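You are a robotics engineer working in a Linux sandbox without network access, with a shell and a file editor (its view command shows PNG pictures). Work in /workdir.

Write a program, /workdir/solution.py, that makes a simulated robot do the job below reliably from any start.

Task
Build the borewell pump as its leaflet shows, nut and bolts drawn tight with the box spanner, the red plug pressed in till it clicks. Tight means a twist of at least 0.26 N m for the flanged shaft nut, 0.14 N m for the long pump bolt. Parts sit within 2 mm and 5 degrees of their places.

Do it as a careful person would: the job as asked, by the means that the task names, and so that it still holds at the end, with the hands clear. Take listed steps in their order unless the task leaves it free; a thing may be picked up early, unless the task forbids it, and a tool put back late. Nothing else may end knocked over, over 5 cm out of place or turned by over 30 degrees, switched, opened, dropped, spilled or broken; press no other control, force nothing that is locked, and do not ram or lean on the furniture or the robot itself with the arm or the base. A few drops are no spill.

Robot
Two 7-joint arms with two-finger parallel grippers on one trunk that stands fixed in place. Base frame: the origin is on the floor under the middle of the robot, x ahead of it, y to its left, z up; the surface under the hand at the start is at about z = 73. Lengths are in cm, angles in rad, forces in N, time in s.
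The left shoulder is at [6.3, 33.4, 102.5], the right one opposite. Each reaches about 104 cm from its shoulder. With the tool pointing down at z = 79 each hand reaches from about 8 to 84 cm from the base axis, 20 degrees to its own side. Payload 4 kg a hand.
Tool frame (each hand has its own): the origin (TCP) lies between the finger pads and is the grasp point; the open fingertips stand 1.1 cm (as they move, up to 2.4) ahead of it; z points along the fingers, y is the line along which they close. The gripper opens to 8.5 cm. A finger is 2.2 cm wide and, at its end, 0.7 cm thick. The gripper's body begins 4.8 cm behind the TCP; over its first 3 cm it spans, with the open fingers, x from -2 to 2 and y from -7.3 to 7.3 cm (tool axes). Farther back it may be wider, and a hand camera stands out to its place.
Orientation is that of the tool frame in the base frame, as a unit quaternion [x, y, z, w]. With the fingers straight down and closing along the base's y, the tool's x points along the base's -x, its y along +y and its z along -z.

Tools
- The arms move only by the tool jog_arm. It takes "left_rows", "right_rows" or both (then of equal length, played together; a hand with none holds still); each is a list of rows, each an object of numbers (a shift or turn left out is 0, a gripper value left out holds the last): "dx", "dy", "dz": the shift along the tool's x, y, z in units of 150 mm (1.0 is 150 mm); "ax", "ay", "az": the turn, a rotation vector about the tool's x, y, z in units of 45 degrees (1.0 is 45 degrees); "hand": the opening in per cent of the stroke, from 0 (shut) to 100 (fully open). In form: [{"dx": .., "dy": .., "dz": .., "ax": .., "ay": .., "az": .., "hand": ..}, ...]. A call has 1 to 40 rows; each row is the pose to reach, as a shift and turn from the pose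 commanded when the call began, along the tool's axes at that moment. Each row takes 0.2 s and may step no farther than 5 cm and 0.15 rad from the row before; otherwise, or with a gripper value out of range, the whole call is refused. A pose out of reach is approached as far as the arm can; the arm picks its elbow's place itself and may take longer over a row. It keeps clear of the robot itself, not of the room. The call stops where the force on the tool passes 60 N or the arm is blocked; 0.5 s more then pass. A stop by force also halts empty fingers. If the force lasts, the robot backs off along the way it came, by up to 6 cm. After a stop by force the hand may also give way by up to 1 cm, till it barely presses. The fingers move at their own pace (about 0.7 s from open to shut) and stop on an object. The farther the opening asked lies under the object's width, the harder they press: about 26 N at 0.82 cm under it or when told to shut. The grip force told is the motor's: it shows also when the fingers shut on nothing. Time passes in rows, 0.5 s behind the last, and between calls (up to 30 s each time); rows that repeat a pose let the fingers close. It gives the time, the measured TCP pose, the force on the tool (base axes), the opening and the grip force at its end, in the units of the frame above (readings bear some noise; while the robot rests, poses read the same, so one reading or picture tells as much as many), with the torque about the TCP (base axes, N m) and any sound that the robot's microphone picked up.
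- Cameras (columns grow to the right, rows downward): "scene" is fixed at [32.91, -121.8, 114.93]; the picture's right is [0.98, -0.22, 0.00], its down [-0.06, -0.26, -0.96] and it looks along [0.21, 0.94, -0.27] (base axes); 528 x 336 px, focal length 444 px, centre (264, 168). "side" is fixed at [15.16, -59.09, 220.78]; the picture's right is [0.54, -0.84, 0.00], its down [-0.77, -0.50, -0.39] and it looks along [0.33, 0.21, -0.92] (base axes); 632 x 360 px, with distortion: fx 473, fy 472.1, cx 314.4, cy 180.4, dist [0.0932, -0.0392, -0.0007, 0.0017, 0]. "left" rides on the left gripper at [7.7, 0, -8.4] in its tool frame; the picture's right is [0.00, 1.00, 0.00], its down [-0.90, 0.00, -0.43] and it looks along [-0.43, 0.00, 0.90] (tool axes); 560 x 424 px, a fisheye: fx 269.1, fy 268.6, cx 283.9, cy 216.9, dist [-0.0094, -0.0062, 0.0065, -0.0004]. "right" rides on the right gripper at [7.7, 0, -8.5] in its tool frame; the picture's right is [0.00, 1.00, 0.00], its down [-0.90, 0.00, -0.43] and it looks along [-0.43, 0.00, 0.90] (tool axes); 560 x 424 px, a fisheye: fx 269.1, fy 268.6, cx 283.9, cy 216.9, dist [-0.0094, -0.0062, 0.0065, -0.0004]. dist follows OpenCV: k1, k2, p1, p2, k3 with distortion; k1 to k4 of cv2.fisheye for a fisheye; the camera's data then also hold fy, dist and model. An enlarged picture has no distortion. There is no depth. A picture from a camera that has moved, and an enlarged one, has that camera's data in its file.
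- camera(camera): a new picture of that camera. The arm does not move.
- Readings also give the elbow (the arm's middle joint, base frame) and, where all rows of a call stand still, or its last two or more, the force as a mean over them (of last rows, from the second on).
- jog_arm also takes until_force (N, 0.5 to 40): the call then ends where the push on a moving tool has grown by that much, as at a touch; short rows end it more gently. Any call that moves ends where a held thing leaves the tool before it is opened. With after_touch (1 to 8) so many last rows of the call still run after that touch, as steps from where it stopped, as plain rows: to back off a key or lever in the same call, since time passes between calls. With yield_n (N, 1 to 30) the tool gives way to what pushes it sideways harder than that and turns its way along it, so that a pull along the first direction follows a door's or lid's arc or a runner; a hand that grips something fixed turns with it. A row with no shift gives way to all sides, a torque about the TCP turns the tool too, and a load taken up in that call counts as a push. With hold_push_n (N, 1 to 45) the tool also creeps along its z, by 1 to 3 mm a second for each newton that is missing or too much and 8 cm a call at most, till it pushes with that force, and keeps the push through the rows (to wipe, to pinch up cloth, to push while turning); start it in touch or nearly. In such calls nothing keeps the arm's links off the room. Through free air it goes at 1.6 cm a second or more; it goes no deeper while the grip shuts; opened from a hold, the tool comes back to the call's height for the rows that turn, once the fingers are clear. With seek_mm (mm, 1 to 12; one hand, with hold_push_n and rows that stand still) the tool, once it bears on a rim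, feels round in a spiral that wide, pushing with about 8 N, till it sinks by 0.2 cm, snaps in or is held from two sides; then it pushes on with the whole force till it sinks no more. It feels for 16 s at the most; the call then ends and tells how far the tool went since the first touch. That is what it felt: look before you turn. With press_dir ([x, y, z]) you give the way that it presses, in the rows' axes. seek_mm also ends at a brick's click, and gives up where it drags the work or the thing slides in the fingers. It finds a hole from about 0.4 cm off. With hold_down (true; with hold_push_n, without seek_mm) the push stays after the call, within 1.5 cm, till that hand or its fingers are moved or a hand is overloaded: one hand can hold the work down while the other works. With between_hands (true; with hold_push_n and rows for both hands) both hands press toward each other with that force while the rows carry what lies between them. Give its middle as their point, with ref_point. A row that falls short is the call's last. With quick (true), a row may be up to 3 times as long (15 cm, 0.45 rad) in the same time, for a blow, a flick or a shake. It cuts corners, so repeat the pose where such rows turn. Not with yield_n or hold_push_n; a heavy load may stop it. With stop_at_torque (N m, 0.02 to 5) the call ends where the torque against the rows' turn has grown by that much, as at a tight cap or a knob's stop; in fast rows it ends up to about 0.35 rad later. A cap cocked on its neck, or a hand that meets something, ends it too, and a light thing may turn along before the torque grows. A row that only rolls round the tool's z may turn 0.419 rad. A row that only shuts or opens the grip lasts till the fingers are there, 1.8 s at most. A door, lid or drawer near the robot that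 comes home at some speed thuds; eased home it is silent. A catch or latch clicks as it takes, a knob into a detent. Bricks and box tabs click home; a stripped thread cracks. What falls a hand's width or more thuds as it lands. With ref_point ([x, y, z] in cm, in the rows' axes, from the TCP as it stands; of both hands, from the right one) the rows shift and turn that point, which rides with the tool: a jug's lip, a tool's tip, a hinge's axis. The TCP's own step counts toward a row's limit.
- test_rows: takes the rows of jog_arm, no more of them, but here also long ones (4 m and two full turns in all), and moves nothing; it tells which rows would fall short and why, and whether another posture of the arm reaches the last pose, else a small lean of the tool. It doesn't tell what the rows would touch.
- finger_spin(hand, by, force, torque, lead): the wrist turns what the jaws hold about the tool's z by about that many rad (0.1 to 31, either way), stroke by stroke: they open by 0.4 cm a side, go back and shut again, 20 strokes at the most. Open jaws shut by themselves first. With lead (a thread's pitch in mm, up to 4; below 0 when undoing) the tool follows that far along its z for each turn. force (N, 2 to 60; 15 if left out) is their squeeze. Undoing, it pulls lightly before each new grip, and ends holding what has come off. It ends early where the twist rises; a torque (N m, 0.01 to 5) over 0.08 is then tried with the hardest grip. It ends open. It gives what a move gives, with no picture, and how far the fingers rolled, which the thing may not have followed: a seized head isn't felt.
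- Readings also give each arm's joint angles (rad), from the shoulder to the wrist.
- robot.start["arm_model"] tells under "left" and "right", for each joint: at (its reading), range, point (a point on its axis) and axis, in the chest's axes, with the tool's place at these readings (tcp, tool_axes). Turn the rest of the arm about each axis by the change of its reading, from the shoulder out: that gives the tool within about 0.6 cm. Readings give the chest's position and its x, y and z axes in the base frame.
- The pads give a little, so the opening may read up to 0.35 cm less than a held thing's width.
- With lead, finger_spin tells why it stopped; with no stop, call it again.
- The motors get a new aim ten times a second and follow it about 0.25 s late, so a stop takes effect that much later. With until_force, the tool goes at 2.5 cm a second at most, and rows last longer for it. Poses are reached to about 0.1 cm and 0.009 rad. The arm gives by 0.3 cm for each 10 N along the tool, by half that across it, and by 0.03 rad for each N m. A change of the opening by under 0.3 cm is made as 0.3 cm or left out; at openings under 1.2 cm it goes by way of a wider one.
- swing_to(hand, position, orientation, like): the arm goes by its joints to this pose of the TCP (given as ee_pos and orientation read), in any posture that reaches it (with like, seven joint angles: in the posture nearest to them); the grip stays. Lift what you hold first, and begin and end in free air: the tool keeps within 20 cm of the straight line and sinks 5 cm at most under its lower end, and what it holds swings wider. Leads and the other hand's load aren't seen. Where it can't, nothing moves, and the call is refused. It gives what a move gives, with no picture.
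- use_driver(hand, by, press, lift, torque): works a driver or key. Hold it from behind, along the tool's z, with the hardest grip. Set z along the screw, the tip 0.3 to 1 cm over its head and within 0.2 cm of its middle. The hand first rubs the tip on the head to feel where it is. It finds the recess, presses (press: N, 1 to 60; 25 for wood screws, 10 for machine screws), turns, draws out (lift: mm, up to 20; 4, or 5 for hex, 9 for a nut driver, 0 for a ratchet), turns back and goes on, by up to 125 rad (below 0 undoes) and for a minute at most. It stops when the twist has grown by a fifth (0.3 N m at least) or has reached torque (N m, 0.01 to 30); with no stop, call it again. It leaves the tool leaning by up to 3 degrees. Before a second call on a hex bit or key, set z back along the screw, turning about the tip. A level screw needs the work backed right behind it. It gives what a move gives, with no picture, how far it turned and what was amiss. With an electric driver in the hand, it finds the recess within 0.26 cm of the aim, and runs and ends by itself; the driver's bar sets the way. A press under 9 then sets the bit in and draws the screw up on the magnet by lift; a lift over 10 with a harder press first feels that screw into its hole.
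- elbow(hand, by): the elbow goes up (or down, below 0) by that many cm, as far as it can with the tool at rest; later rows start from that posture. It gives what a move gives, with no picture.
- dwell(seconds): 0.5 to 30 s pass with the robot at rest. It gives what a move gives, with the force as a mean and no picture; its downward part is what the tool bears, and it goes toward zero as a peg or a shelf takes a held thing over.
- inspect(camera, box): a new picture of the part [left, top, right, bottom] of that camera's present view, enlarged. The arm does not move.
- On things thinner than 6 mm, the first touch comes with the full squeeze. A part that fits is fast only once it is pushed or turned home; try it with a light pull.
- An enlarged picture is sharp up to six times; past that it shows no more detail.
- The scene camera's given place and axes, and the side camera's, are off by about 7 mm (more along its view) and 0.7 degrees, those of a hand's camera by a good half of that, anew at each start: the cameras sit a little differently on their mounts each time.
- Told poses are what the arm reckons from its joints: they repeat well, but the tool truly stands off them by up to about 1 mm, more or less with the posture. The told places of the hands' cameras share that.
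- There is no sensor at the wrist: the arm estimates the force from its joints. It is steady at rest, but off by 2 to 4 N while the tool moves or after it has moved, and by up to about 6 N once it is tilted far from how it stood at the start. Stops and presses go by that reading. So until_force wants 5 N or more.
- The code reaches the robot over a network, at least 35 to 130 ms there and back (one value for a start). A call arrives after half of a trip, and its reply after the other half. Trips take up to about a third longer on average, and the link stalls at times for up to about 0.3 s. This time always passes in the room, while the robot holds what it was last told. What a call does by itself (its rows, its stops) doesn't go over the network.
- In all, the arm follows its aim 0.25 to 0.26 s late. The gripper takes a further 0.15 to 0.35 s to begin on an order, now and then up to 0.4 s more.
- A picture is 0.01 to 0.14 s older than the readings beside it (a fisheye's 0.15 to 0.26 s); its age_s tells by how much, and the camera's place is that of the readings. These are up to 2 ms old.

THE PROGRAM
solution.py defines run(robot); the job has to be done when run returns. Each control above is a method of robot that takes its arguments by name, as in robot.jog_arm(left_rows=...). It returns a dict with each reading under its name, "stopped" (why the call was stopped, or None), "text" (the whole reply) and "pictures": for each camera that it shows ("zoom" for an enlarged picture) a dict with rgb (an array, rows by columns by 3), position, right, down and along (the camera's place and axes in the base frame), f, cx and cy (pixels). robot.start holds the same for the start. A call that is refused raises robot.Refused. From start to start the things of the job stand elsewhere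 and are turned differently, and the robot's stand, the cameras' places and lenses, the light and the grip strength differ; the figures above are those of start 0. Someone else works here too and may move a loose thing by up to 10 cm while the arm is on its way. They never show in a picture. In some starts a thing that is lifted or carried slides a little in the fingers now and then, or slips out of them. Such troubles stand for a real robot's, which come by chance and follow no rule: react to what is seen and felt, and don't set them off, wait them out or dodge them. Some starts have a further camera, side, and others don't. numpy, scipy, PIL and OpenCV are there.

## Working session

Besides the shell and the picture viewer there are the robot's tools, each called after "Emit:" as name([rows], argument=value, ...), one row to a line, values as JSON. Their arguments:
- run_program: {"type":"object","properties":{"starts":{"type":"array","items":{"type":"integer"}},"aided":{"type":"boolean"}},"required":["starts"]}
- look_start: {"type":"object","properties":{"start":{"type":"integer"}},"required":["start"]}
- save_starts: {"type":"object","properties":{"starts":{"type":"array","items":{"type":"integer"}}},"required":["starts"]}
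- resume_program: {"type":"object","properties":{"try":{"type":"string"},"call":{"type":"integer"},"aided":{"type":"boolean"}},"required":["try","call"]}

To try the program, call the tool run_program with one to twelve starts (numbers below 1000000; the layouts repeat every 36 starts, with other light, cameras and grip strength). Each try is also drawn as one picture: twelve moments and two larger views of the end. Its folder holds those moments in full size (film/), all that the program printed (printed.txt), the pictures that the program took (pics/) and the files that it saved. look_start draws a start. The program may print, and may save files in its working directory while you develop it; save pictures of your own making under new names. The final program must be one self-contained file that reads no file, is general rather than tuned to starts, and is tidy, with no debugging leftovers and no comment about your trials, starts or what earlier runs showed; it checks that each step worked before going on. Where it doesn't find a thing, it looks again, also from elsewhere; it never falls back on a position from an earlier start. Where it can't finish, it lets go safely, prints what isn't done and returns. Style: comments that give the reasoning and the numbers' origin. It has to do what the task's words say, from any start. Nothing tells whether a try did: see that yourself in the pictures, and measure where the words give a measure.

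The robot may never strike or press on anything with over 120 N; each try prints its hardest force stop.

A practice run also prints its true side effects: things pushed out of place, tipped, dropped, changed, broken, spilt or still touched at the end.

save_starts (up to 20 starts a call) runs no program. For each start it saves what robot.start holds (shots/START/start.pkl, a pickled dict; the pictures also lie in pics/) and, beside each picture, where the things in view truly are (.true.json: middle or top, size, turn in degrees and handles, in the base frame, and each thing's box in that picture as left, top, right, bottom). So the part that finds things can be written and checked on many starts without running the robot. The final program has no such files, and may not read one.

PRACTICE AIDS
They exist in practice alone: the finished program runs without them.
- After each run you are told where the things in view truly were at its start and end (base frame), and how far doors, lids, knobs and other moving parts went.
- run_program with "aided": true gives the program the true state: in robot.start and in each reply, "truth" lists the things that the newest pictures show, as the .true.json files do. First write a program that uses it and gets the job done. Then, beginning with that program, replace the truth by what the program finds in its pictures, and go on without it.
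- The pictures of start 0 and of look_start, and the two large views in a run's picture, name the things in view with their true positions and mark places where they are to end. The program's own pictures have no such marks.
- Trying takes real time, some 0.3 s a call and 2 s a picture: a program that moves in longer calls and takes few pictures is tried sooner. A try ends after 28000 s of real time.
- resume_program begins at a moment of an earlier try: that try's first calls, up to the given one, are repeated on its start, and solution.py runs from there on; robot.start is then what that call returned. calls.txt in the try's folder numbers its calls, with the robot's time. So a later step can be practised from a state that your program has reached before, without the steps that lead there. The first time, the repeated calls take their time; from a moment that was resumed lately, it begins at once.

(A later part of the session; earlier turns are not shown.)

```bash
cd /workdir && sed -n 2005,2317p solution.py; python3 -m pyflakes solution.py 2>&1 | head
```

```text
        return Trouble, self.robot.Refused, ValueError

    def start(self):
        self.left.move(Pose(self.left.shoulder + [36, 9, 10], self.left.pose.R), 4)
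        self.hand.swing(self.hand.posture(self.hand.station(0, 50, 42)))

    def check(self, thing, turn):
        """Measures a part on the pump from a slant, where its height shows as a shift."""
        hand, kind, place = self.hand, thing.kind, thing.pose
        heading, middle = hand.bearing(place.p) + turn, place([0, 0, kind.face])
        hand.travel(hand.aimed(middle + 17 * UP - 10 * level(heading), heading, 30 * DEG))
        view = hand.look(middle, max(kind.bulk[:2]) + max(kind.radius, 2.5) + 1.5)
        view.screen = kind.shape, place
        pump = locate(view, self.pump, [self.base], 0.3, leeway(0.1, 0)).pose
        view.screen = self.pump, pump
        guesses = [pose.moved(pump.p - self.base.p + high * UP)
                   for high in (0.8, 0, 0.4) for pose in kind.turnings(place, 12 * (kind is HEAD))]
        fit = locate(view, kind.shape, guesses, 0.1, leeway([0.05, 0.05, 0.2], [1.5, 1.5, 3 if kind.period else 0]), 4)
        return Fit(fit.pose.moved(self.base.p - pump.p), fit.score)

    def seated(self, thing, felt=True):
        """Whether a part sits in its place; if not, it is marked to be taken again. If the hand
        has `felt` it go down, only two pictures that agree can overrule that."""
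        fits = []
        for turn in (EASY, 100 * DEG):
            fits.append(self.check(thing, turn))
            off = fits[-1].pose.beyond(thing.pose)
            # The head's lugs have to stand over those of the base, for the bolts to find their threads.
            askew = fits[-1].pose.tilt > 4 * DEG or (thing.kind is HEAD and abs(off[5]) > 2 * DEG)
            if fits[-1].score > SEEN and off[2] < 0.3 and not askew:
                return True
        if felt and min(fit.score for fit in fits) < SEEN:
            return True
        thing.pose = max(fits, key=lambda fit: fit.score).pose
        thing.loose = thing.perched = thing.begun = True
        return False

    def bring(self, kind, place, leans):
        """Fetches a part, and gives the tool pose that holds it over its place, just clear of the pump."""
        hand, above = self.hand, Pose([*place.p[:2], self.base.p[2] + self.top + 0.8], place.R)
        if hand.load and hand.load.kind is not kind:  # Drawing a part out with a bolt was broken off.
            self.rack_bolt()
        if hand.load is None:
            self.fetch(kind, leans, above)
        return hand.delivery(hand.load.pose, above, 0 if kind in (NUT, BOLT) else kind.period)

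    def fitted(self, thing):
        seat = thing.pose.p[2] - self.base.p[2]
        self.wanted.remove(thing.kind)
        self.pump.stacked(thing.kind.shape, seat)
        self.top = max(self.top, seat + thing.kind.height)
        self.parts[thing.kind] = thing

    def stack(self, kind, seat, drop=0.1, on=None):
        """Fits a part whose underside belongs `seat` over the table; it is let go `drop` above
        that. It is aimed by the whole pump, or by the one part that it goes `on`."""
        hand, place = self.hand, self.base @ Pose([0, 0, seat])
        for _ in range(3):
            try:
                over = self.bring(kind, place, LEANS)
                # A washer from the table is held from above, so the hand cannot take it so far down the shaft.
                high = drop + 2.5 * (kind is WASHER and not hand.taken.perched)
                if on:
                    self.insert(place, over, (on.shape, self.parts[on].pose), high)
                else:  # The casing parts have play on each other; following them only part way keeps them straight.
                    self.insert(place, over, (self.pump, self.base), high, trust=0.6)
                if kind is IMPELLER:  # It has 5 degrees of play on the shaft, and the nut will drag it clockwise.
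                    hand.ease(hand.pose.turned(about_z(2.5 * DEG), (hand.pose @ hand.load.pose).p))
                thing, felt = hand.let_go(place), True
            except Slipped:
                if math.dist(hand.pose.p[:2], place.p[:2]) > 6:
                    raise
                thing, felt = hand.taken, False  # It has fallen over the pump, and maybe into its place.
                thing.pose, thing.loose = place, False
            if self.seated(thing, felt):
                self.fitted(thing)
                return
        raise Trouble(f'the {kind.name} does not sit in its place')

    def run_down(self, thing):
        """Turns the nut or bolt between the jaws down its thread, of 1 mm pitch, till it is snug.
        The fingers may roll round a snug head without feeling it, so after twice the turns that
        it takes they leave it to the spanner, which does tell."""
        hand, start, turns = self.hand, self.hand.pose.p, 0
        for _ in range(5):
            reply = hand.read(self.robot.finger_spin(hand=hand.side, by=31, lead=1.0, torque=0.05))
            turns += reply['fingers rolled'] / (2 * math.pi)
            hand.pose = hand.measured
            if hand.said('twist'):
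                return
            if hand.width < 1.5:
                hand.grip(1.7)
            if turns < 0.1 and 'nothing' in reply['text']:  # The jaws find none; it has to be sought and set anew.
                thing.loose = thing.begun = True
                self.room.dropped.add(thing.kind)
                raise Slipped(f'the {thing.kind.name} does not stay on its thread')
            # The wrist creeps up from stroke to stroke, so it is set back onto the head; that has 6 mm to go in all.
            hand.move(Pose(start - min(0.1 * turns, 0.6) * UP, hand.pose.R), 0.3, until_force=8)

    def fit_nut(self):
        """Sets the nut on the shaft's end and runs it down."""
        if NUT not in self.parts or self.parts[NUT].loose:
            place = self.base @ Pose([0, 0, 13.8])
            self.insert(place, self.bring(NUT, place, (0,)), (SLEEVE.shape, self.parts[SLEEVE].pose), 0.6)
            self.hand.load, self.parts[NUT] = None, Thing(NUT, place)  # From here on the thread holds it.
            self.room.things.append(self.parts[NUT])
        self.run_down(self.parts[NUT])
        self.fitted(self.parts[NUT])

    def fit_bolt(self, side):
        """Puts a bolt through the head's lug on this side, where it comes to stand on its thread.
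        Then takes its head from straight above, by two flats, and runs it down."""
        hand, lug = self.hand, self.parts[HEAD].pose @ Pose([0, side * LUG, 0])
        place = lug @ Pose([0, 0, 2.6 - SHANK])
        if side not in self.bolts or self.bolts[side].loose:
            try:
                over = self.bring(BOLT, place, BOLT_LEANS)
                # A bolt from the table is held by its shank, so it has to be let go higher up.
                seen = self.insert(place, over, (EYE, lug), 0.95 if hand.taken.perched else 3.85)
                self.bolts[side] = hand.let_go(Pose(seen.p + 0.65 * UP, about_z((hand.pose @ hand.load.pose).yaw)))
            except Slipped:
                if math.dist(hand.pose.p[:2], place.p[:2]) > 1.5:
                    raise
                bolt = self.bolts[side] = hand.taken  # It may have fallen through the lug; the jaws will tell.
                bolt.pose, bolt.loose, bolt.perched = place.moved(0.65 * UP), False, False
                hand.grip(BOLT.width + 0.55)
        bolt = self.bolts[side]
        hand.shift(3 * UP)
        if hand.wound:  # The strokes need the wrist's whole range.
            hand.travel(Pose(place([0, 0, SHANK + HOVER + 2]), hand_axes(hand.bearing(place.p) + EASY, 0)))
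        for _ in range(2):  # The first look may call for a turn of the hand; then it looks again.
            point = bolt.pose([0, 0, SHANK + 0.2 + fingertip(1.0)])
            grasps = (Pose(point, hand_axes(bolt.pose.yaw + k * BOLT.period, 0)) for k in range(6))
            grasp = min(grasps, key=hand.awkward)
            hand.move(grasp.moved(2 * UP))
            self.examine(bolt)
        hand.move(grasp, 0.3, until_force=8)
        # If it leans by more than the camera errs, it has turned the pump's head; the jaws draw both back.
        lean = (place.p - grasp.p) * [1, 1, 0]
        hand.shift(lean - np.clip(lean, -0.12, 0.12))
        self.run_down(bolt)
        bolt.pose = place
        self.wanted.remove(BOLT)

    def take_spanner(self):
        if self.hand.load is None:
            self.fetch(SPANNER, BOLT_LEANS[:3], self.base @ Pose([0, 0, self.top + 0.8]))

    def holster(self, home):
        """Lowers the spanner into its hole; False if it sticks. The hole leaves 1 mm of play and has
        no chamfer. So the tube is tilted, its low edge is dipped in and drawn against the wall,
        and then it is righted."""
        hand = self.hand
        seen = self.sight(hand.delivery(hand.load.pose, home.moved(4.8 * UP), math.pi), HOLSTER, [home])
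        # The picture leaves the tip 2 mm unsure along the line of sight; a touch beside the hole settles that.
        beside, ray = hand.upright(seen @ Pose([0, -2, 4.0]), math.pi), hand.load.pose.p - hand.mount.p
        hand.ease(beside.moved(0.7 * UP), 1.0)
        hand.ease(beside.moved(-0.4 * UP), 0.1, until_force=7)
        hand.load.pose = hand.load.pose.moved(ray * (beside.p[2] - hand.measured.p[2]) / (beside.R @ ray)[2])
        hand.ease(hand.pose.moved(0.7 * UP))
        goal = hand.upright(seen, math.pi)
        out = level(hand.heading(goal))
        # The tip's way, as shift ahead, height and tilt; the hole's mouth is 4 cm up.
        dip = (-0.15, 4.7, 10), (-0.15, 4.0, 10), (0.12, 3.95, 10), (0.05, 3.6, 10), (0, 3.2, 0)
        way = [goal.moved(z * UP).turned(spin(np.cross(UP, out) * tilt * DEG), seen.p + z * UP).moved(x * out)
               for x, z, tilt in dip]
        hand.ease(way[0], 1.0)
        hand.carry([pose for a, b in zip(way, way[1:]) for pose in hand.glide(a, b, 0.15, 0.03)], until_force=14)
        for aside in ASIDE[1:]:  # The socket can catch once more 1.2 cm in; then it is tried a little aside.
            short = hand.lower(goal.moved(0.15 * UP + about_z(hand.heading(goal)) @ aside))
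            if short < 0.3:
                return True
            hand.ease(hand.pose.moved(0.4 * UP))
            if short > 3.15:  # It is still on top of the rack, where more pushes would only swing it in the fingers.
                break
        return False

    def put_spanner_back(self):
        home = self.rack @ Pose([0, -4.6, 0.4])
        for _ in range(3):
            self.take_spanner()
            if self.holster(home):
                spanner = self.hand.let_go(home, loose=True, perched=True)
                self.hand.shift(HOVER * UP)
                if (self.examine(spanner) > SEEN or self.study(spanner)) and math.dist(spanner.pose.p, home.p) < 0.7:
                    return
                spanner.begun = True
        raise Trouble('the spanner does not go back into the rack')

    def engage(self, thing):
        """Sets the spanner's socket on a hexagon head; False if it rides on top of it."""
        hand, kind = self.hand, thing.kind
        flats = Pose([0, 0, 0], about_z(30 * DEG))  # The socket's flats face along the handle.
        for _ in range(2):  # The first look may call for a turn of the hand; then it looks again.
            above = Pose([*thing.pose.p[:2], self.base.p[2] + self.top + 0.7], thing.pose.R) @ flats
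            over = hand.delivery(hand.load.pose, above, kind.period)
            seen = self.sight(over, kind.shape, kind.turnings(thing.pose, 30))
            turn, thing.pose = wrap(seen.yaw - thing.pose.yaw, kind.period), Pose(thing.pose.p, seen.R)
            if abs(turn) < 8 * DEG:
                break
        # The tip's place is least sure along the line of sight; earlier touches tell how far it is off.
        ray = hand.pose.R @ (hand.load.pose.p - hand.mount.p)
        seen = seen.moved(-self.tip_error * ray / ray[2])
        start = hand.upright(seen.moved((kind.height + 0.2) * UP) @ flats, kind.period)
        hand.lower(start)
        # Rocked to and fro under a light push, it slides down its chamfer from 2 mm off.
        hand.carry([start.turned(about_z(8 * DEG * math.sin(i * math.pi / 4)), seen.p) for i in range(21)],
                   hold_push_n=7, press_dir=(-UP @ start.R).tolist())
        sunk = start.p[2] - hand.pose.p[2] - 0.2 - 0.12  # The arm gives 1.2 mm under that push.
        depth = (0.76 if kind is NUT else 0.66) * (sunk > 0.33)  # The hexagon's height over the flange.
        self.tip_error = np.clip(self.tip_error + 0.8 * (sunk - depth), -0.4, 0.4)
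        hand.ease(hand.pose.moved((0.25 if sunk > 0.33 else 1.5) * UP))
        return sunk > 0.33

    def wrench(self, torque):
        """One stroke of the spanner, in short steps; True once the twist is there. The torque
        reading is off by up to 0.2 N m, so the twist also has to pry the jaws apart a little,
        which takes about 0.45 N m."""
        hand = self.hand
        start, axis, idle, width = hand.pose, (hand.pose @ hand.load.pose).p, hand.torque[2], hand.width
        turn, tight = 0, False
        while not tight and turn < 95 and hand.bend(start.turned(about_z(-(turn + 7) * DEG), axis)):
            turn += 7
            hand.ease(start.turned(about_z(-turn * DEG), axis))
            twist, spread = hand.torque[2] - idle, hand.width - width
            tight = (twist > torque and spread > 0.04) or (twist > torque / 2 and spread > 0.25)
        # Turned back into the middle of its 13 degrees of play, the socket comes off freely.
        hand.ease(start.turned(about_z(-(turn - (11 if tight else 8)) * DEG), axis))
        hand.ease(hand.pose.moved(1.5 * UP))
        hand.ease(start.moved(1.5 * UP))
        return tight

    def tighten(self, thing, torque):
        self.take_spanner()
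        for _ in range(10):
            if self.engage(thing) and self.wrench(torque):
                return
        raise Trouble(f'the {thing.kind.name} does not come tight')

    def press_plug(self):
        hand, place = self.hand, self.parts[PLUG].pose
        finger = Pose(place([0, 0, PLUG.height + fingertip(0) + 1.0]), hand_axes(hand.bearing(place.p) + EASY, 0))
        hand.travel(finger, 0)
        for force in (15, 32):
            hand.move(finger.moved(-2.5 * UP), 0.1, until_force=force)
            clicked = hand.said('snap') or hand.said('click')
            hand.move(finger, 0.5)
            if clicked:
                return
        raise Trouble('the plug does not click')

    def steps(self):
        """The leaflet's steps. Seats are heights over the table, summed from the parts' outlines."""
        steps = [('raise the arms', self.start), ('look round', self.set_up),
                 ('thrust washer', lambda: self.stack(WASHER, 4.2, 1.4))]
        for i in range(4):
            steps += [(f'impeller {i + 1}', lambda i=i: self.stack(IMPELLER, 4.6 + 2 * i, 0.35)),
                      (f'bowl {i + 1}', lambda i=i: self.stack(BOWL, 4.5 + 2 * i))]
        return steps + [
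            ('sleeve', lambda: self.stack(SLEEVE, 12.6, 0.3)),
            ('shaft nut', self.fit_nut),
            ('tighten the nut', lambda: self.tighten(self.parts[NUT], 0.65)),
            ('spanner back after the nut', self.put_spanner_back),
            ('valve body', lambda: self.stack(VALVE, 12.5)),
            ('poppet', lambda: self.stack(POPPET, 15.2)),
            ('discharge head', lambda: self.stack(HEAD, 15.9)),
            ('first bolt', lambda: self.fit_bolt(1)),
            ('second bolt', lambda: self.fit_bolt(-1)),
            ('tighten the first bolt', lambda: self.tighten(self.bolts[1], 0.45)),
            ('tighten the second bolt', lambda: self.tighten(self.bolts[-1], 0.45)),
            ('spanner back after the bolts', self.put_spanner_back),
            ('plug', lambda: self.stack(PLUG, 19.6, 0.2, HEAD)),
            ('press the plug', self.press_plug)]

    def build(self, steps):
        """Works through the steps and strikes off each that is done. One that goes wrong is begun
        again with new pictures; a slip counts less than other trouble, since it comes by chance."""
        setbacks = 0
        while steps:
            try:
                steps[0][1]()
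            except self.mishaps as mishap:
                setbacks += 1 if isinstance(mishap, Slipped) else 2
                if setbacks > 5:
                    raise
            else:
                setbacks = 0
                steps.pop(0)

    def withdraw(self):
        """Leaves the hand empty and clear of the work."""
        hand = self.hand
        for attempt in range(3):  # Whatever becomes of the load, the hand still has to go.
            try:
                if hand.load and hand.load.kind is SPANNER and not attempt:
                    self.put_spanner_back()
                elif hand.load and attempt < 2:
                    self.lay_aside()
                return hand.retire()
            except self.mishaps as mishap:
                print(f'While the hand was being taken clear: {mishap}.')


def run(robot):
    builder = Builder(robot)
    steps = builder.steps()
    try:
        builder.build(steps)
    except builder.mishaps as mishap:
        print(f'Stopped: {mishap}. Not done: ' + ', '.join(name for name, _ in steps) + '.')
    else:
        print('The pump is built.')
    builder.withdraw()
python3.13: No module named pyflakes
```

```bash
cd /workdir && cp solution.py final_v3.py && rm -rf src_old14 && cp -r src src_old14
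```

```text
(no output)
```

Emit:
run_program(starts=[98,99,100,102,103,104,105,106,107,133,135,136])

```text
start 98: the program ran to its end; ended at 2159 s after 891 calls; force stops 0; side effects: none; picture: runs/083_start98/film.png
truly, at the start (base frame, cm): fibre thrust washer middle [63.7, -3.8, 74.7], turned -90.0 degrees; black stage impeller middle [69.4, -23.3, 74.0], turned -133.0 degrees; cream diffuser bowl middle [41.8, -64.2, 74.2], turned -61.0 degrees; black stage impeller middle [46.1, -14.4, 74.0], turned 153.0 degrees; cream diffuser bowl middle [44.7, -52.5, 74.2], turned -1.0 degrees; black stage impeller middle [59.6, 11.8, 74.0], turned -60.0 degrees; cream diffuser bowl middle [35.3, -25.8, 74.2], turned -165.0 degrees; black stage impeller middle [77.6, -0.5, 74.0], turned -29.0 degrees; cream diffuser bowl middle [53.8, -52.4, 74.2], turned 4.0 degrees; bronze shaft sleeve middle [77.6, 9.6, 73.6], turned 69.0 degrees; grey valve body middle [42.0, -43.1, 74.9], turned -45.0 degrees; blue valve poppet middle [44.2, -1.5, 74.3], turned -175.0 degrees; brass discharge head middle [63.6, -45.0, 75.1], turned -179.0 degrees; flanged shaft nut middle [63.7, -8.5, 74.7], turned -90.0 degrees; long pump bolt middle [71.8, 4.5, 81.7], turned -90.0 degrees; long pump bolt middle [72.2, 0.4, 81.7], turned -90.0 degrees
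truly, at the end (base frame, cm): fibre thrust washer middle [57.5, -25.0, 77.4], turned -81.0 degrees; black stage impeller middle [57.5, -25.0, 80.6], turned -152.0 degrees; cream diffuser bowl middle [57.5, -25.1, 82.8], turned -11.0 degrees; black stage impeller middle [57.5, -25.0, 78.6], turned 149.0 degrees; cream diffuser bowl middle [57.5, -25.1, 80.8], turned 32.0 degrees; black stage impeller middle [57.5, -25.0, 82.6], turned -93.0 degrees; cream diffuser bowl middle [57.5, -25.0, 78.8], turned -180.0 degrees; black stage impeller middle [57.5, -25.0, 84.6], turned -153.0 degrees; cream diffuser bowl middle [57.5, -25.1, 84.8], turned 28.0 degrees; bronze shaft sleeve middle [57.5, -25.0, 86.2], turned -15.0 degrees; grey valve body middle [57.5, -25.0, 87.5], turned -21.0 degrees; blue valve poppet middle [57.5, -25.0, 89.6], turned 155.0 degrees; brass discharge head middle [57.5, -25.0, 91.1], turned -90.0 degrees; flanged shaft nut middle [57.5, -25.0, 87.3], turned -120.0 degrees; long pump bolt middle [57.5, -29.0, 84.2], turned -129.0 degrees; long pump bolt middle [57.5, -21.0, 84.2], turned 96.0 degrees
The pump is built.

start 99: the program ran to its end; ended at 1865 s after 708 calls; force stops 0; side effects: none; picture: runs/083_start99/film.png
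truly, at the start (base frame, cm): fibre thrust washer middle [63.7, -3.8, 74.7], turned -90.0 degrees; black stage impeller middle [66.7, -35.3, 74.0], turned -55.0 degrees; cream diffuser bowl middle [70.6, -20.9, 74.2], turned -78.0 degrees; black stage impeller middle [44.3, -11.6, 74.0], turned -70.0 degrees; cream diffuser bowl middle [60.7, -46.5, 74.2], turned -174.0 degrees; black stage impeller middle [65.1, 6.3, 74.0], turned -93.0 degrees; cream diffuser bowl middle [50.7, -36.7, 74.2], turned -52.0 degrees; black stage impeller middle [55.3, -9.0, 74.0], turned -101.0 degrees; cream diffuser bowl middle [45.3, -58.2, 74.2], turned 51.0 degrees; bronze shaft sleeve middle [32.0, 0.3, 73.6], turned -100.0 degrees; grey valve body middle [44.9, -27.2, 74.9], turned -2.0 degrees; blue valve poppet middle [78.6, 7.5, 74.3], turned -63.0 degrees; brass discharge head middle [63.6, -61.7, 75.1], turned -137.0 degrees; flanged shaft nut middle [63.7, -8.5, 74.7], turned -90.0 degrees; long pump bolt middle [71.8, 4.5, 81.7], turned -90.0 degrees; long pump bolt middle [72.2, 0.4, 81.7], turned -90.0 degrees
truly, at the end (base frame, cm): fibre thrust washer middle [57.5, -25.0, 77.4], turned -80.0 degrees; black stage impeller middle [57.5, -25.0, 82.6], turned -31.0 degrees; cream diffuser bowl middle [57.5, -25.0, 84.8], turned -68.0 degrees; black stage impeller middle [57.5, -25.0, 78.6], turned -93.0 degrees; cream diffuser bowl middle [57.5, -25.0, 82.8], turned -148.0 degrees; black stage impeller middle [57.5, -25.0, 84.6], turned -33.0 degrees; cream diffuser bowl middle [57.5, -25.0, 78.8], turned -36.0 degrees; black stage impeller middle [57.5, -25.0, 80.6], turned -91.0 degrees; cream diffuser bowl middle [57.5, -25.0, 80.8], turned 91.0 degrees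; bronze shaft sleeve middle [57.5, -25.0, 86.2], turned -152.0 degrees; grey valve body middle [57.5, -25.0, 87.5], turned -1.0 degrees; blue valve poppet middle [57.4, -25.0, 89.6], turned -135.0 degrees; brass discharge head middle [57.5, -25.0, 91.1], turned -90.0 degrees; flanged shaft nut middle [57.5, -25.0, 87.3], turned -65.0 degrees; long pump bolt middle [57.5, -29.0, 84.2], turned 172.0 degrees; long pump bolt middle [57.5, -21.0, 84.2], turned 142.0 degrees
The pump is built.

start 100: the program ran to its end; ended at 1779 s after 693 calls; force stops 0; side effects: none; picture: runs/083_start100/film.png
truly, at the start (base frame, cm): fibre thrust washer middle [63.8, -8.8, 74.7], turned -92.0 degrees; black stage impeller middle [55.8, -16.1, 74.0], turned 110.0 degrees; cream diffuser bowl middle [46.7, -69.6, 74.2], turned -70.0 degrees; black stage impeller middle [43.5, -25.0, 74.0], turned -95.0 degrees; cream diffuser bowl middle [52.8, -48.8, 74.2], turned -93.0 degrees; black stage impeller middle [70.8, -46.0, 74.0], turned 0.0 degrees; cream diffuser bowl middle [71.2, -19.3, 74.3], turned -118.0 degrees; black stage impeller middle [49.6, -5.9, 74.0], turned -63.0 degrees; cream diffuser bowl middle [60.5, -58.6, 74.2], turned -179.0 degrees; bronze shaft sleeve middle [66.7, -26.2, 73.6], turned 175.0 degrees; grey valve body middle [49.7, -60.2, 74.9], turned -120.0 degrees; blue valve poppet middle [54.7, 11.3, 74.3], turned -124.0 degrees; brass discharge head middle [69.5, -34.1, 75.1], turned -162.0 degrees; flanged shaft nut middle [63.7, -13.5, 74.7], turned -90.0 degrees; long pump bolt middle [71.8, -0.5, 81.7], turned -90.0 degrees; long pump bolt middle [72.2, -4.6, 81.7], turned -90.0 degrees
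truly, at the end (base frame, cm): fibre thrust washer middle [57.5, -30.0, 77.4], turned -85.0 degrees; black stage impeller middle [57.5, -30.0, 82.6], turned 87.0 degrees; cream diffuser bowl middle [57.5, -30.0, 80.8], turned -25.0 degrees; black stage impeller middle [57.5, -30.0, 78.6], turned -91.0 degrees; cream diffuser bowl middle [57.5, -29.9, 78.8], turned -73.0 degrees; black stage impeller middle [57.5, -30.0, 84.6], turned 25.0 degrees; cream diffuser bowl middle [57.5, -30.0, 84.8], turned -127.0 degrees; black stage impeller middle [57.5, -30.0, 80.6], turned -91.0 degrees; cream diffuser bowl middle [57.5, -30.0, 82.8], turned -148.0 degrees; bronze shaft sleeve middle [57.5, -30.0, 86.2], turned 125.0 degrees; grey valve body middle [57.5, -30.0, 87.5], turned -85.0 degrees; blue valve poppet middle [57.5, -30.0, 89.6], turned -164.0 degrees; brass discharge head middle [57.5, -30.0, 91.1], turned 90.0 degrees; flanged shaft nut middle [57.5, -30.0, 87.3], turned -141.0 degrees; long pump bolt middle [57.5, -34.0, 84.2], turned -170.0 degrees; long pump bolt middle [57.5, -26.0, 84.2], turned 155.0 degrees
The pump is built.

start 102: the program ran to its end; ended at 1813 s after 700 calls; force stops 0; side effects: none; picture: runs/083_start102/film.png
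truly, at the start (base frame, cm): fibre thrust washer middle [63.7, -3.8, 74.7], turned -90.0 degrees; black stage impeller middle [34.0, -4.5, 74.0], turned -48.0 degrees; cream diffuser bowl middle [38.9, -13.3, 74.2], turned 15.0 degrees; black stage impeller middle [48.7, 0.6, 74.0], turned -44.0 degrees; cream diffuser bowl middle [51.0, -39.4, 74.2], turned 176.0 degrees; black stage impeller middle [47.2, -29.5, 74.0], turned 90.0 degrees; cream diffuser bowl middle [69.9, -43.0, 74.2], turned -120.0 degrees; black stage impeller middle [49.0, -11.3, 74.0], turned -66.0 degrees; cream diffuser bowl middle [67.1, -66.3, 74.2], turned -105.0 degrees; bronze shaft sleeve middle [57.8, 5.2, 73.6], turned 28.0 degrees; grey valve body middle [71.3, -26.6, 74.9], turned -7.0 degrees; blue valve poppet middle [64.0, 14.9, 74.3], turned 109.0 degrees; brass discharge head middle [55.1, -50.5, 75.1], turned 142.0 degrees; flanged shaft nut middle [63.7, -8.5, 74.7], turned -90.0 degrees; long pump bolt middle [71.8, 4.5, 81.7], turned -90.0 degrees; long pump bolt middle [72.2, 0.4, 81.7], turned -90.0 degrees
truly, at the end (base frame, cm): fibre thrust washer middle [57.5, -25.0, 77.4], turned -82.0 degrees; black stage impeller middle [57.5, -25.0, 78.6], turned -90.0 degrees; cream diffuser bowl middle [57.5, -25.0, 78.8], turned -10.0 degrees; black stage impeller middle [57.5, -25.0, 84.6], turned -97.0 degrees; cream diffuser bowl middle [57.5, -25.0, 80.8], turned -179.0 degrees; black stage impeller middle [57.5, -25.0, 80.6], turned 87.0 degrees; cream diffuser bowl middle [57.4, -25.0, 82.8], turned -101.0 degrees; black stage impeller middle [57.5, -25.0, 82.6], turned -96.0 degrees; cream diffuser bowl middle [57.4, -25.0, 84.8], turned -65.0 degrees;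 bronze shaft sleeve middle [57.5, -25.0, 86.2], turned -9.0 degrees; grey valve body middle [57.4, -25.0, 87.5], turned 8.0 degrees; blue valve poppet middle [57.5, -25.0, 89.6], turned 89.0 degrees; brass discharge head middle [57.5, -25.0, 91.1], turned 90.0 degrees; flanged shaft nut middle [57.5, -25.0, 87.3], turned -71.0 degrees; long pump bolt middle [57.5, -29.0, 84.2], turned 179.0 degrees; long pump bolt middle [57.5, -21.0, 84.2], turned 153.0 degrees
The pump is built.

start 103: the program ran to its end; ended at 1900 s after 742 calls; force stops 0; side effects: none; picture: runs/083_start103/film.png
truly, at the start (base frame, cm): fibre thrust washer middle [63.7, -3.8, 74.7], turned -90.0 degrees; black stage impeller middle [43.9, 3.4, 74.0], turned 44.0 degrees; cream diffuser bowl middle [51.7, -6.3, 74.2], turned -14.0 degrees; black stage impeller middle [36.7, -8.1, 74.0], turned -71.0 degrees; cream diffuser bowl middle [44.6, -31.6, 74.2], turned -144.0 degrees; black stage impeller middle [70.1, 17.2, 74.0], turned -56.0 degrees; cream diffuser bowl middle [70.9, -19.1, 74.2], turned 71.0 degrees; black stage impeller middle [60.2, 6.1, 74.0], turned -10.0 degrees; cream diffuser bowl middle [63.0, -46.4, 74.2], turned -25.0 degrees; bronze shaft sleeve middle [58.1, -10.1, 73.6], turned 156.0 degrees; grey valve body middle [67.9, -34.9, 74.9], turned 85.0 degrees; blue valve poppet middle [46.1, -21.1, 74.3], turned -151.0 degrees; brass discharge head middle [68.6, -63.3, 75.1], turned -173.0 degrees; flanged shaft nut middle [63.7, -8.5, 74.7], turned -90.0 degrees; long pump bolt middle [71.8, 4.5, 81.7], turned -90.0 degrees; long pump bolt middle [72.2, 0.4, 81.7], turned -90.0 degrees
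truly, at the end (base frame, cm): fibre thrust washer middle [57.5, -25.0, 77.4], turned -81.0 degrees; black stage impeller middle [57.5, -25.0, 80.6], turned 29.0 degrees; cream diffuser bowl middle [57.5, -25.0, 80.8], turned -55.0 degrees; black stage impeller middle [57.5, -25.0, 78.6], turned -90.0 degrees; cream diffuser bowl middle [57.5, -24.9, 78.8], turned -139.0 degrees; black stage impeller middle [57.5, -25.0, 84.6], turned -35.0 degrees; cream diffuser bowl middle [57.5, -24.9, 84.8], turned 86.0 degrees; black stage impeller middle [57.5, -25.0, 82.6], turned -33.0 degrees; cream diffuser bowl middle [57.5, -24.9, 82.8], turned -6.0 degrees; bronze shaft sleeve middle [57.6, -25.0, 86.2], turned 159.0 degrees; grey valve body middle [57.5, -24.9, 87.5], turned 75.0 degrees; blue valve poppet middle [57.4, -25.0, 89.6], turned -161.0 degrees; brass discharge head middle [57.5, -25.0, 91.1], turned -90.0 degrees; flanged shaft nut middle [57.5, -25.0, 87.3], turned -141.0 degrees; long pump bolt middle [57.5, -29.0, 84.2], turned 171.0 degrees; long pump bolt middle [57.5, -21.0, 84.2], turned 144.0 degrees
The pump is built.

start 104: the program ran to its end; ended at 1723 s after 664 calls; force stops 0; side effects: none; picture: runs/083_start104/film.png
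truly, at the start (base frame, cm): fibre thrust washer middle [63.7, -3.8, 74.7], turned -90.0 degrees; black stage impeller middle [37.7, -21.8, 74.0], turned 96.0 degrees; cream diffuser bowl middle [54.2, -37.1, 74.2], turned -84.0 degrees; black stage impeller middle [50.2, 7.9, 74.0], turned -100.0 degrees; cream diffuser bowl middle [72.4, -34.5, 74.2], turned -2.0 degrees; black stage impeller middle [68.3, -26.2, 74.0], turned 87.0 degrees; cream diffuser bowl middle [59.5, -65.7, 74.2], turned -71.0 degrees; black stage impeller middle [51.2, -2.2, 74.0], turned 66.0 degrees; cream diffuser bowl middle [47.9, -51.0, 74.2], turned 58.0 degrees; bronze shaft sleeve middle [63.6, 8.6, 73.6], turned 83.0 degrees; grey valve body middle [73.2, -43.1, 74.9], turned -151.0 degrees; blue valve poppet middle [86.4, 3.2, 74.3], turned -77.0 degrees; brass discharge head middle [74.6, -60.9, 75.1], turned 84.0 degrees; flanged shaft nut middle [63.7, -8.5, 74.7], turned -90.0 degrees; long pump bolt middle [71.8, 4.5, 81.7], turned -90.0 degrees; long pump bolt middle [72.2, 0.4, 81.7], turned -90.0 degrees
truly, at the end (base frame, cm): fibre thrust washer middle [57.5, -25.0, 77.4], turned -81.0 degrees; black stage impeller middle [57.5, -25.0, 78.6], turned 89.0 degrees; cream diffuser bowl middle [57.5, -25.0, 80.8], turned -69.0 degrees; black stage impeller middle [57.5, -25.0, 82.6], turned -154.0 degrees; cream diffuser bowl middle [57.5, -24.9, 84.8], turned 8.0 degrees; black stage impeller middle [57.5, -25.0, 84.6], turned 86.0 degrees; cream diffuser bowl middle [57.5, -25.0, 82.8], turned -31.0 degrees; black stage impeller middle [57.5, -25.0, 80.6], turned 28.0 degrees; cream diffuser bowl middle [57.5, -25.0, 78.8], turned 88.0 degrees; bronze shaft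 sleeve middle [57.5, -25.0, 86.2], turned 69.0 degrees; grey valve body middle [57.5, -25.0, 87.5], turned -106.0 degrees; blue valve poppet middle [57.5, -24.9, 89.6], turned -27.0 degrees; brass discharge head middle [57.5, -25.0, 91.1], turned 90.0 degrees; flanged shaft nut middle [57.5, -25.0, 87.3], turned -131.0 degrees; long pump bolt middle [57.5, -29.0, 84.2], turned -172.0 degrees; long pump bolt middle [57.5, -21.0, 84.2], turned 133.0 degrees
The pump is built.

start 105: the program ran to its end; ended at 1769 s after 677 calls; force stops 0; side effects: none; picture: runs/083_start105/film.png
truly, at the start (base frame, cm): fibre thrust washer middle [63.7, -3.8, 74.7], turned -90.0 degrees; black stage impeller middle [51.6, 8.6, 74.0], turned -76.0 degrees; cream diffuser bowl middle [29.5, -28.5, 74.2], turned 4.0 degrees; black stage impeller middle [68.1, -25.3, 74.0], turned 89.0 degrees; cream diffuser bowl middle [43.8, -30.4, 74.2], turned -105.0 degrees; black stage impeller middle [40.3, 4.4, 74.0], turned -175.0 degrees; cream diffuser bowl middle [62.7, -37.2, 74.2], turned 55.0 degrees; black stage impeller middle [63.7, 13.0, 74.0], turned -125.0 degrees; cream diffuser bowl middle [72.1, -34.7, 74.2], turned -16.0 degrees; bronze shaft sleeve middle [65.4, -19.4, 73.6], turned 159.0 degrees; grey valve body middle [49.4, -40.8, 74.9], turned 43.0 degrees; blue valve poppet middle [51.4, 1.2, 74.3], turned 64.0 degrees; brass discharge head middle [60.1, -65.0, 75.1], turned 161.0 degrees; flanged shaft nut middle [63.7, -8.5, 74.7], turned -90.0 degrees; long pump bolt middle [71.8, 4.5, 81.7], turned -90.0 degrees; long pump bolt middle [72.2, 0.4, 81.7], turned -90.0 degrees
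truly, at the end (base frame, cm): fibre thrust washer middle [57.5, -25.0, 77.4], turned -80.0 degrees; black stage impeller middle [57.5, -25.0, 80.6], turned -92.0 degrees; cream diffuser bowl middle [57.5, -25.0, 78.8], turned -31.0 degrees; black stage impeller middle [57.5, -25.0, 82.6], turned 87.0 degrees; cream diffuser bowl middle [57.6, -25.0, 80.8], turned -110.0 degrees; black stage impeller middle [57.5, -25.0, 78.6], turned 148.0 degrees; cream diffuser bowl middle [57.5, -25.0, 82.8], turned 59.0 degrees; black stage impeller middle [57.5, -25.0, 84.6], turned -152.0 degrees; cream diffuser bowl middle [57.5, -25.0, 84.8], turned 24.0 degrees; bronze shaft sleeve middle [57.5, -25.0, 86.2], turned 108.0 degrees; grey valve body middle [57.5, -25.0, 87.5], turned 64.0 degrees; blue valve poppet middle [57.5, -25.0, 89.6], turned 33.0 degrees; brass discharge head middle [57.5, -25.0, 91.1], turned -90.0 degrees; flanged shaft nut middle [57.5, -25.0, 87.3], turned -122.0 degrees; long pump bolt middle [57.5, -29.0, 84.2], turned -131.0 degrees; long pump bolt middle [57.5, -21.0, 84.2], turned 151.0 degrees
The pump is built.

start 106: the program ran to its end; ended at 1820 s after 741 calls; force stops 0; side effects: none; picture: runs/083_start106/film.png
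truly, at the start (base frame, cm): fibre thrust washer middle [63.7, -3.8, 74.7], turned -90.0 degrees; black stage impeller middle [40.7, -21.4, 74.0], turned -155.0 degrees; cream diffuser bowl middle [47.8, -35.8, 74.2], turned 113.0 degrees; black stage impeller middle [52.3, -7.1, 74.0], turned 55.0 degrees; cream diffuser bowl middle [34.6, -47.2, 74.2], turned 32.0 degrees; black stage impeller middle [62.2, 15.3, 74.0], turned 155.0 degrees; cream diffuser bowl middle [42.7, -58.0, 74.2], turned 70.0 degrees; black stage impeller middle [35.7, -8.0, 74.0], turned -178.0 degrees; cream diffuser bowl middle [48.9, -23.4, 74.2], turned 83.0 degrees; bronze shaft sleeve middle [32.5, 2.6, 73.6], turned -157.0 degrees; grey valve body middle [53.7, -50.1, 74.9], turned -15.0 degrees; blue valve poppet middle [71.3, -18.0, 74.3], turned -136.0 degrees; brass discharge head middle [68.4, -55.7, 75.1], turned -97.0 degrees; flanged shaft nut middle [63.7, -8.5, 74.7], turned -90.0 degrees; long pump bolt middle [71.8, 4.5, 81.7], turned -90.0 degrees; long pump bolt middle [72.2, 0.4, 81.7], turned -90.0 degrees
truly, at the end (base frame, cm): fibre thrust washer middle [57.5, -25.0, 77.4], turned -81.0 degrees; black stage impeller middle [57.5, -25.0, 78.6], turned -151.0 degrees; cream diffuser bowl middle [57.5, -25.0, 80.8], turned 123.0 degrees; black stage impeller middle [57.5, -25.0, 82.6], turned 27.0 degrees; cream diffuser bowl middle [57.5, -25.0, 78.8], turned 68.0 degrees; black stage impeller middle [57.5, -25.0, 84.6], turned 146.0 degrees; cream diffuser bowl middle [57.5, -25.0, 84.8], turned 116.0 degrees; black stage impeller middle [57.5, -25.0, 80.6], turned 148.0 degrees; cream diffuser bowl middle [57.5, -25.0, 82.8], turned 148.0 degrees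; bronze shaft sleeve middle [57.5, -25.0, 86.2], turned 153.0 degrees; grey valve body middle [57.5, -25.0, 87.5], turned 15.0 degrees; blue valve poppet middle [57.4, -25.0, 89.6], turned -133.0 degrees; brass discharge head middle [57.5, -25.0, 91.1], turned -90.0 degrees; flanged shaft nut middle [57.5, -25.0, 87.3], turned -57.0 degrees; long pump bolt middle [57.5, -29.0, 84.2], turned -173.0 degrees; long pump bolt middle [57.5, -21.0, 84.2], turned 145.0 degrees
The pump is built.

start 107: the program ran to its end; ended at 1685 s after 662 calls; force stops 0; side effects: none; picture: runs/083_start107/film.png
truly, at the start (base frame, cm): fibre thrust washer middle [63.7, -3.8, 74.7], turned -90.0 degrees; black stage impeller middle [72.8, -27.7, 74.0], turned -142.0 degrees; cream diffuser bowl middle [71.6, -39.4, 74.2], turned 65.0 degrees; black stage impeller middle [50.4, 10.4, 74.0], turned 109.0 degrees; cream diffuser bowl middle [41.2, -65.4, 74.2], turned 55.0 degrees; black stage impeller middle [49.3, -15.6, 74.0], turned 2.0 degrees; cream diffuser bowl middle [38.7, -26.4, 74.2], turned -150.0 degrees; black stage impeller middle [63.9, 11.2, 74.0], turned 150.0 degrees; cream diffuser bowl middle [60.0, -62.2, 74.2], turned -27.0 degrees; bronze shaft sleeve middle [65.7, 19.3, 73.6], turned -107.0 degrees; grey valve body middle [49.7, -41.7, 74.9], turned 14.0 degrees; blue valve poppet middle [49.5, -8.2, 74.3], turned 110.0 degrees; brass discharge head middle [62.8, -51.0, 75.1], turned 105.0 degrees; flanged shaft nut middle [63.7, -8.5, 74.7], turned -90.0 degrees; long pump bolt middle [71.8, 4.5, 81.7], turned -90.0 degrees; long pump bolt middle [72.2, 0.4, 81.7], turned -90.0 degrees
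truly, at the end (base frame, cm): fibre thrust washer middle [57.5, -25.0, 77.4], turned -80.0 degrees; black stage impeller middle [57.5, -25.0, 82.6], turned -92.0 degrees; cream diffuser bowl middle [57.5, -25.0, 84.8], turned 100.0 degrees; black stage impeller middle [57.5, -25.0, 80.6], turned 90.0 degrees; cream diffuser bowl middle [57.5, -25.0, 80.8], turned 105.0 degrees; black stage impeller middle [57.5, -25.0, 78.6], turned -33.0 degrees; cream diffuser bowl middle [57.5, -25.0, 78.8], turned -154.0 degrees; black stage impeller middle [57.5, -25.0, 84.6], turned 148.0 degrees; cream diffuser bowl middle [57.5, -25.0, 82.8], turned 9.0 degrees; bronze shaft sleeve middle [57.5, -25.0, 86.2], turned -131.0 degrees; grey valve body middle [57.5, -25.0, 87.5], turned 34.0 degrees; blue valve poppet middle [57.4, -25.0, 89.6], turned 91.0 degrees; brass discharge head middle [57.5, -25.0, 91.1], turned 90.0 degrees; flanged shaft nut middle [57.5, -25.0, 87.3], turned -130.0 degrees; long pump bolt middle [57.5, -29.0, 84.2], turned -158.0 degrees; long pump bolt middle [57.5, -21.0, 84.2], turned 126.0 degrees
The pump is built.

start 133: the program ran to its end; ended at 2726 s after 1153 calls; force stops 0; side effects: none; picture: runs/083_start133/film.png
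truly, at the start (base frame, cm): fibre thrust washer middle [68.7, -8.8, 74.7], turned -90.0 degrees; black stage impeller middle [57.8, -4.0, 74.0], turned 148.0 degrees; cream diffuser bowl middle [48.4, -23.6, 74.2], turned -82.0 degrees; black stage impeller middle [58.0, -15.2, 74.0], turned 12.0 degrees; cream diffuser bowl middle [49.5, -32.1, 74.2], turned 7.0 degrees; black stage impeller middle [59.0, 12.0, 74.0], turned 152.0 degrees; cream diffuser bowl middle [52.9, -59.5, 74.2], turned -94.0 degrees; black stage impeller middle [71.7, -18.5, 74.0], turned -14.0 degrees; cream diffuser bowl middle [68.9, -61.1, 74.2], turned 132.0 degrees; bronze shaft sleeve middle [42.0, -14.6, 73.6], turned 51.0 degrees; grey valve body middle [73.0, -27.4, 74.9], turned -40.0 degrees; blue valve poppet middle [45.6, -4.6, 74.3], turned -79.0 degrees; brass discharge head middle [63.8, -46.3, 75.1], turned -110.0 degrees; flanged shaft nut middle [68.7, -13.5, 74.7], turned -90.0 degrees; long pump bolt middle [76.8, -0.5, 81.7], turned -90.0 degrees; long pump bolt middle [77.2, -4.6, 81.7], turned -90.0 degrees
truly, at the end (base frame, cm): fibre thrust washer middle [62.5, -30.0, 77.4], turned -84.0 degrees; black stage impeller middle [62.5, -30.0, 80.6], turned -90.0 degrees; cream diffuser bowl middle [62.5, -30.0, 80.8], turned -92.0 degrees; black stage impeller middle [62.5, -30.0, 78.6], turned -29.0 degrees; cream diffuser bowl middle [62.5, -30.0, 78.8], turned 7.0 degrees; black stage impeller middle [62.5, -30.0, 84.6], turned 86.0 degrees; cream diffuser bowl middle [62.5, -30.0, 82.8], turned -60.0 degrees; black stage impeller middle [62.5, -30.0, 82.6], turned -33.0 degrees; cream diffuser bowl middle [62.5, -30.0, 84.8], turned 157.0 degrees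; bronze shaft sleeve middle [62.5, -30.0, 86.2], turned 23.0 degrees; grey valve body middle [62.5, -30.0, 87.5], turned -80.0 degrees; blue valve poppet middle [62.5, -29.9, 89.6], turned -114.0 degrees; brass discharge head middle [62.5, -30.0, 91.1], turned -90.0 degrees; flanged shaft nut middle [62.5, -30.0, 87.3], turned -121.0 degrees; long pump bolt middle [62.5, -34.0, 84.2], turned -158.0 degrees; long pump bolt middle [62.5, -26.0, 84.2], turned 174.0 degrees
The pump is built.

start 135: the program ran to its end; ended at 1950 s after 823 calls; force stops 0; side effects: none; picture: runs/083_start135/film.png
truly, at the start (base frame, cm): fibre thrust washer middle [63.7, -3.8, 74.7], turned -90.0 degrees; black stage impeller middle [66.7, -35.3, 74.0], turned -55.0 degrees; cream diffuser bowl middle [70.6, -20.9, 74.2], turned -78.0 degrees; black stage impeller middle [44.3, -11.6, 74.0], turned -70.0 degrees; cream diffuser bowl middle [60.7, -46.5, 74.2], turned -174.0 degrees; black stage impeller middle [65.1, 6.3, 74.0], turned -93.0 degrees; cream diffuser bowl middle [50.7, -36.7, 74.2], turned -52.0 degrees; black stage impeller middle [55.3, -9.0, 74.0], turned -101.0 degrees; cream diffuser bowl middle [45.3, -58.2, 74.2], turned 51.0 degrees; bronze shaft sleeve middle [32.0, 0.3, 73.6], turned -100.0 degrees; grey valve body middle [44.9, -27.2, 74.9], turned -2.0 degrees; blue valve poppet middle [78.6, 7.5, 74.3], turned -63.0 degrees; brass discharge head middle [63.6, -61.7, 75.1], turned -137.0 degrees; flanged shaft nut middle [63.7, -8.5, 74.7], turned -90.0 degrees; long pump bolt middle [71.8, 4.5, 81.7], turned -90.0 degrees; long pump bolt middle [72.2, 0.4, 81.7], turned -90.0 degrees
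truly, at the end (base frame, cm): fibre thrust washer middle [57.5, -25.0, 77.4], turned -72.0 degrees; black stage impeller middle [57.5, -25.0, 82.6], turned -34.0 degrees; cream diffuser bowl middle [57.5, -25.1, 84.8], turned -69.0 degrees; black stage impeller middle [57.5, -25.0, 78.6], turned -92.0 degrees; cream diffuser bowl middle [57.5, -25.1, 82.8], turned -155.0 degrees; black stage impeller middle [57.5, -25.0, 84.6], turned -36.0 degrees; cream diffuser bowl middle [57.5, -25.0, 78.8], turned -37.0 degrees; black stage impeller middle [57.5, -25.0, 80.6], turned -90.0 degrees; cream diffuser bowl middle [57.5, -25.0, 80.8], turned 90.0 degrees; bronze shaft sleeve middle [57.5, -25.0, 86.2], turned -154.0 degrees; grey valve body middle [57.5, -25.0, 87.5], turned -2.0 degrees; blue valve poppet middle [57.6, -25.0, 89.6], turned -144.0 degrees; brass discharge head middle [57.5, -25.0, 91.1], turned -90.0 degrees; flanged shaft nut middle [57.5, -25.0, 87.3], turned -142.0 degrees; long pump bolt middle [57.5, -29.0, 84.2], turned -130.0 degrees; long pump bolt middle [57.5, -21.0, 84.2], turned 73.0 degrees
The pump is built.

start 136: the program ran to its end; ended at 1743 s after 667 calls; force stops 0; side effects: none; picture: runs/083_start136/film.png
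truly, at the start (base frame, cm): fibre thrust washer middle [63.8, -8.8, 74.7], turned -92.0 degrees; black stage impeller middle [55.8, -16.1, 74.0], turned 110.0 degrees; cream diffuser bowl middle [46.7, -69.6, 74.2], turned -70.0 degrees; black stage impeller middle [43.5, -25.0, 74.0], turned -95.0 degrees; cream diffuser bowl middle [52.8, -48.8, 74.2], turned -93.0 degrees; black stage impeller middle [70.8, -46.0, 74.0], turned 0.0 degrees; cream diffuser bowl middle [71.2, -19.3, 74.3], turned -118.0 degrees; black stage impeller middle [49.6, -5.9, 74.0], turned -63.0 degrees; cream diffuser bowl middle [60.5, -58.6, 74.2], turned -179.0 degrees; bronze shaft sleeve middle [66.7, -26.2, 73.6], turned 175.0 degrees; grey valve body middle [49.7, -60.2, 74.9], turned -120.0 degrees; blue valve poppet middle [54.7, 11.3, 74.3], turned -124.0 degrees; brass discharge head middle [69.5, -34.1, 75.1], turned -162.0 degrees; flanged shaft nut middle [63.7, -13.5, 74.7], turned -90.0 degrees; long pump bolt middle [71.8, -0.5, 81.7], turned -90.0 degrees; long pump bolt middle [72.2, -4.6, 81.7], turned -90.0 degrees
truly, at the end (base frame, cm): fibre thrust washer middle [57.5, -30.0, 77.4], turned -84.0 degrees; black stage impeller middle [57.5, -30.0, 82.6], turned 92.0 degrees; cream diffuser bowl middle [57.5, -29.9, 80.8], turned -25.0 degrees; black stage impeller middle [57.5, -30.0, 78.6], turned -89.0 degrees; cream diffuser bowl middle [57.5, -29.9, 78.8], turned -73.0 degrees; black stage impeller middle [57.5, -30.0, 84.6], turned 28.0 degrees; cream diffuser bowl middle [57.5, -29.9, 84.8], turned -128.0 degrees; black stage impeller middle [57.5, -30.0, 80.6], turned -90.0 degrees; cream diffuser bowl middle [57.5, -29.9, 82.8], turned -148.0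 degrees; bronze shaft sleeve middle [57.5, -30.0, 86.2], turned 130.0 degrees; grey valve body middle [57.5, -29.9, 87.5], turned -86.0 degrees; blue valve poppet middle [57.5, -29.9, 89.6], turned -163.0 degrees; brass discharge head middle [57.5, -30.0, 91.1], turned 90.0 degrees; flanged shaft nut middle [57.5, -30.0, 87.3], turned -101.0 degrees; long pump bolt middle [57.5, -34.0, 84.2], turned -152.0 degrees; long pump bolt middle [57.5, -26.0, 84.2], turned -166.0 degrees
The pump is built.
```

```bash
cd /workdir && cmp solution.py final_v3.py && echo same && cat ends.py && echo ---- && cat tw.py && echo ---- && cat ev.sh && ls runs/083_start98 && python3 ends.py 083
```

```text
same
import sys,glob,cv2,numpy as np
ds=sorted(glob.glob('runs/%03d_*'%int(sys.argv[1])),key=lambda d:int(d.split('start')[1]))
ims=[]
for d in ds:
    im=cv2.imread(d+'/film.png')[600:1000,:634]; im=cv2.resize(im[100:360,40:440],(320,208),interpolation=cv2.INTER_AREA)
    f=sorted(glob.glob(d+'/film/*'))[-1]; im=cv2.imread(f); h,w=im.shape[:2]; im=cv2.resize(im[int(h*.2):int(h*.92),int(w*.05):int(w*.7)],(320,224),interpolation=cv2.INTER_AREA)
    cv2.putText(im,d.split('start')[1],(4,16),0,0.6,(0,255,255),2); ims.append(im)
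while len(ims)%4: ims.append(0*ims[0])
cv2.imwrite('v/a.png',np.vstack([np.hstack(ims[i:i+4]) for i in range(0,len(ims),4)]))
----
import sys,re,glob
for d in sorted(glob.glob('runs/%03d_*'%int(sys.argv[1]))):
    cur=[];out=[]
    for l in open(d+'/log.txt'):
        m=re.match(r'\s+turn (\d+) twist (\S+) \((\S+)\) spread (\S+)',l)
        if m: cur.append((int(m[1]),float(m[2]),float(m[4])))
        if l.startswith('== tighten'):
            if cur: out.append('%d:'%len(cur)+' '.join('%.2f'%c[1] for c in cur[-4:])+' s%.2f'%cur[-1][2])
            cur=[]
    print(d[9:].ljust(9),' | '.join(out))
----
#!/bin/bash
# ev.sh RUN : events per start
for d in $(ls -dv /workdir/runs/$(printf %03d $1)_*); do l=$d/log.txt
echo "- ${d##*start}: stock $(grep -c ' stock' $l) short[$(awk '$1=="short" && $2>0.25{printf "%s ",$2}' $l)] nosink $(awk '$1=="sunk" && $2<0.33' $l | wc -l) $(grep -E "^SLIP|^AGAIN|missed|^   push |fish|turn (left|right)|Stopped|Traceback" $l | sed -E 's/ keeps slipping.*//; s/ +/ /g; s/ lean .*//; s/\[.*//; s/SLIP the/SLIP/; s/ tilt//' | tr '\n' ';' | cut -c1-400)"; done
calls.txt
film
film.png
pics
printed.txt
solution.py
```

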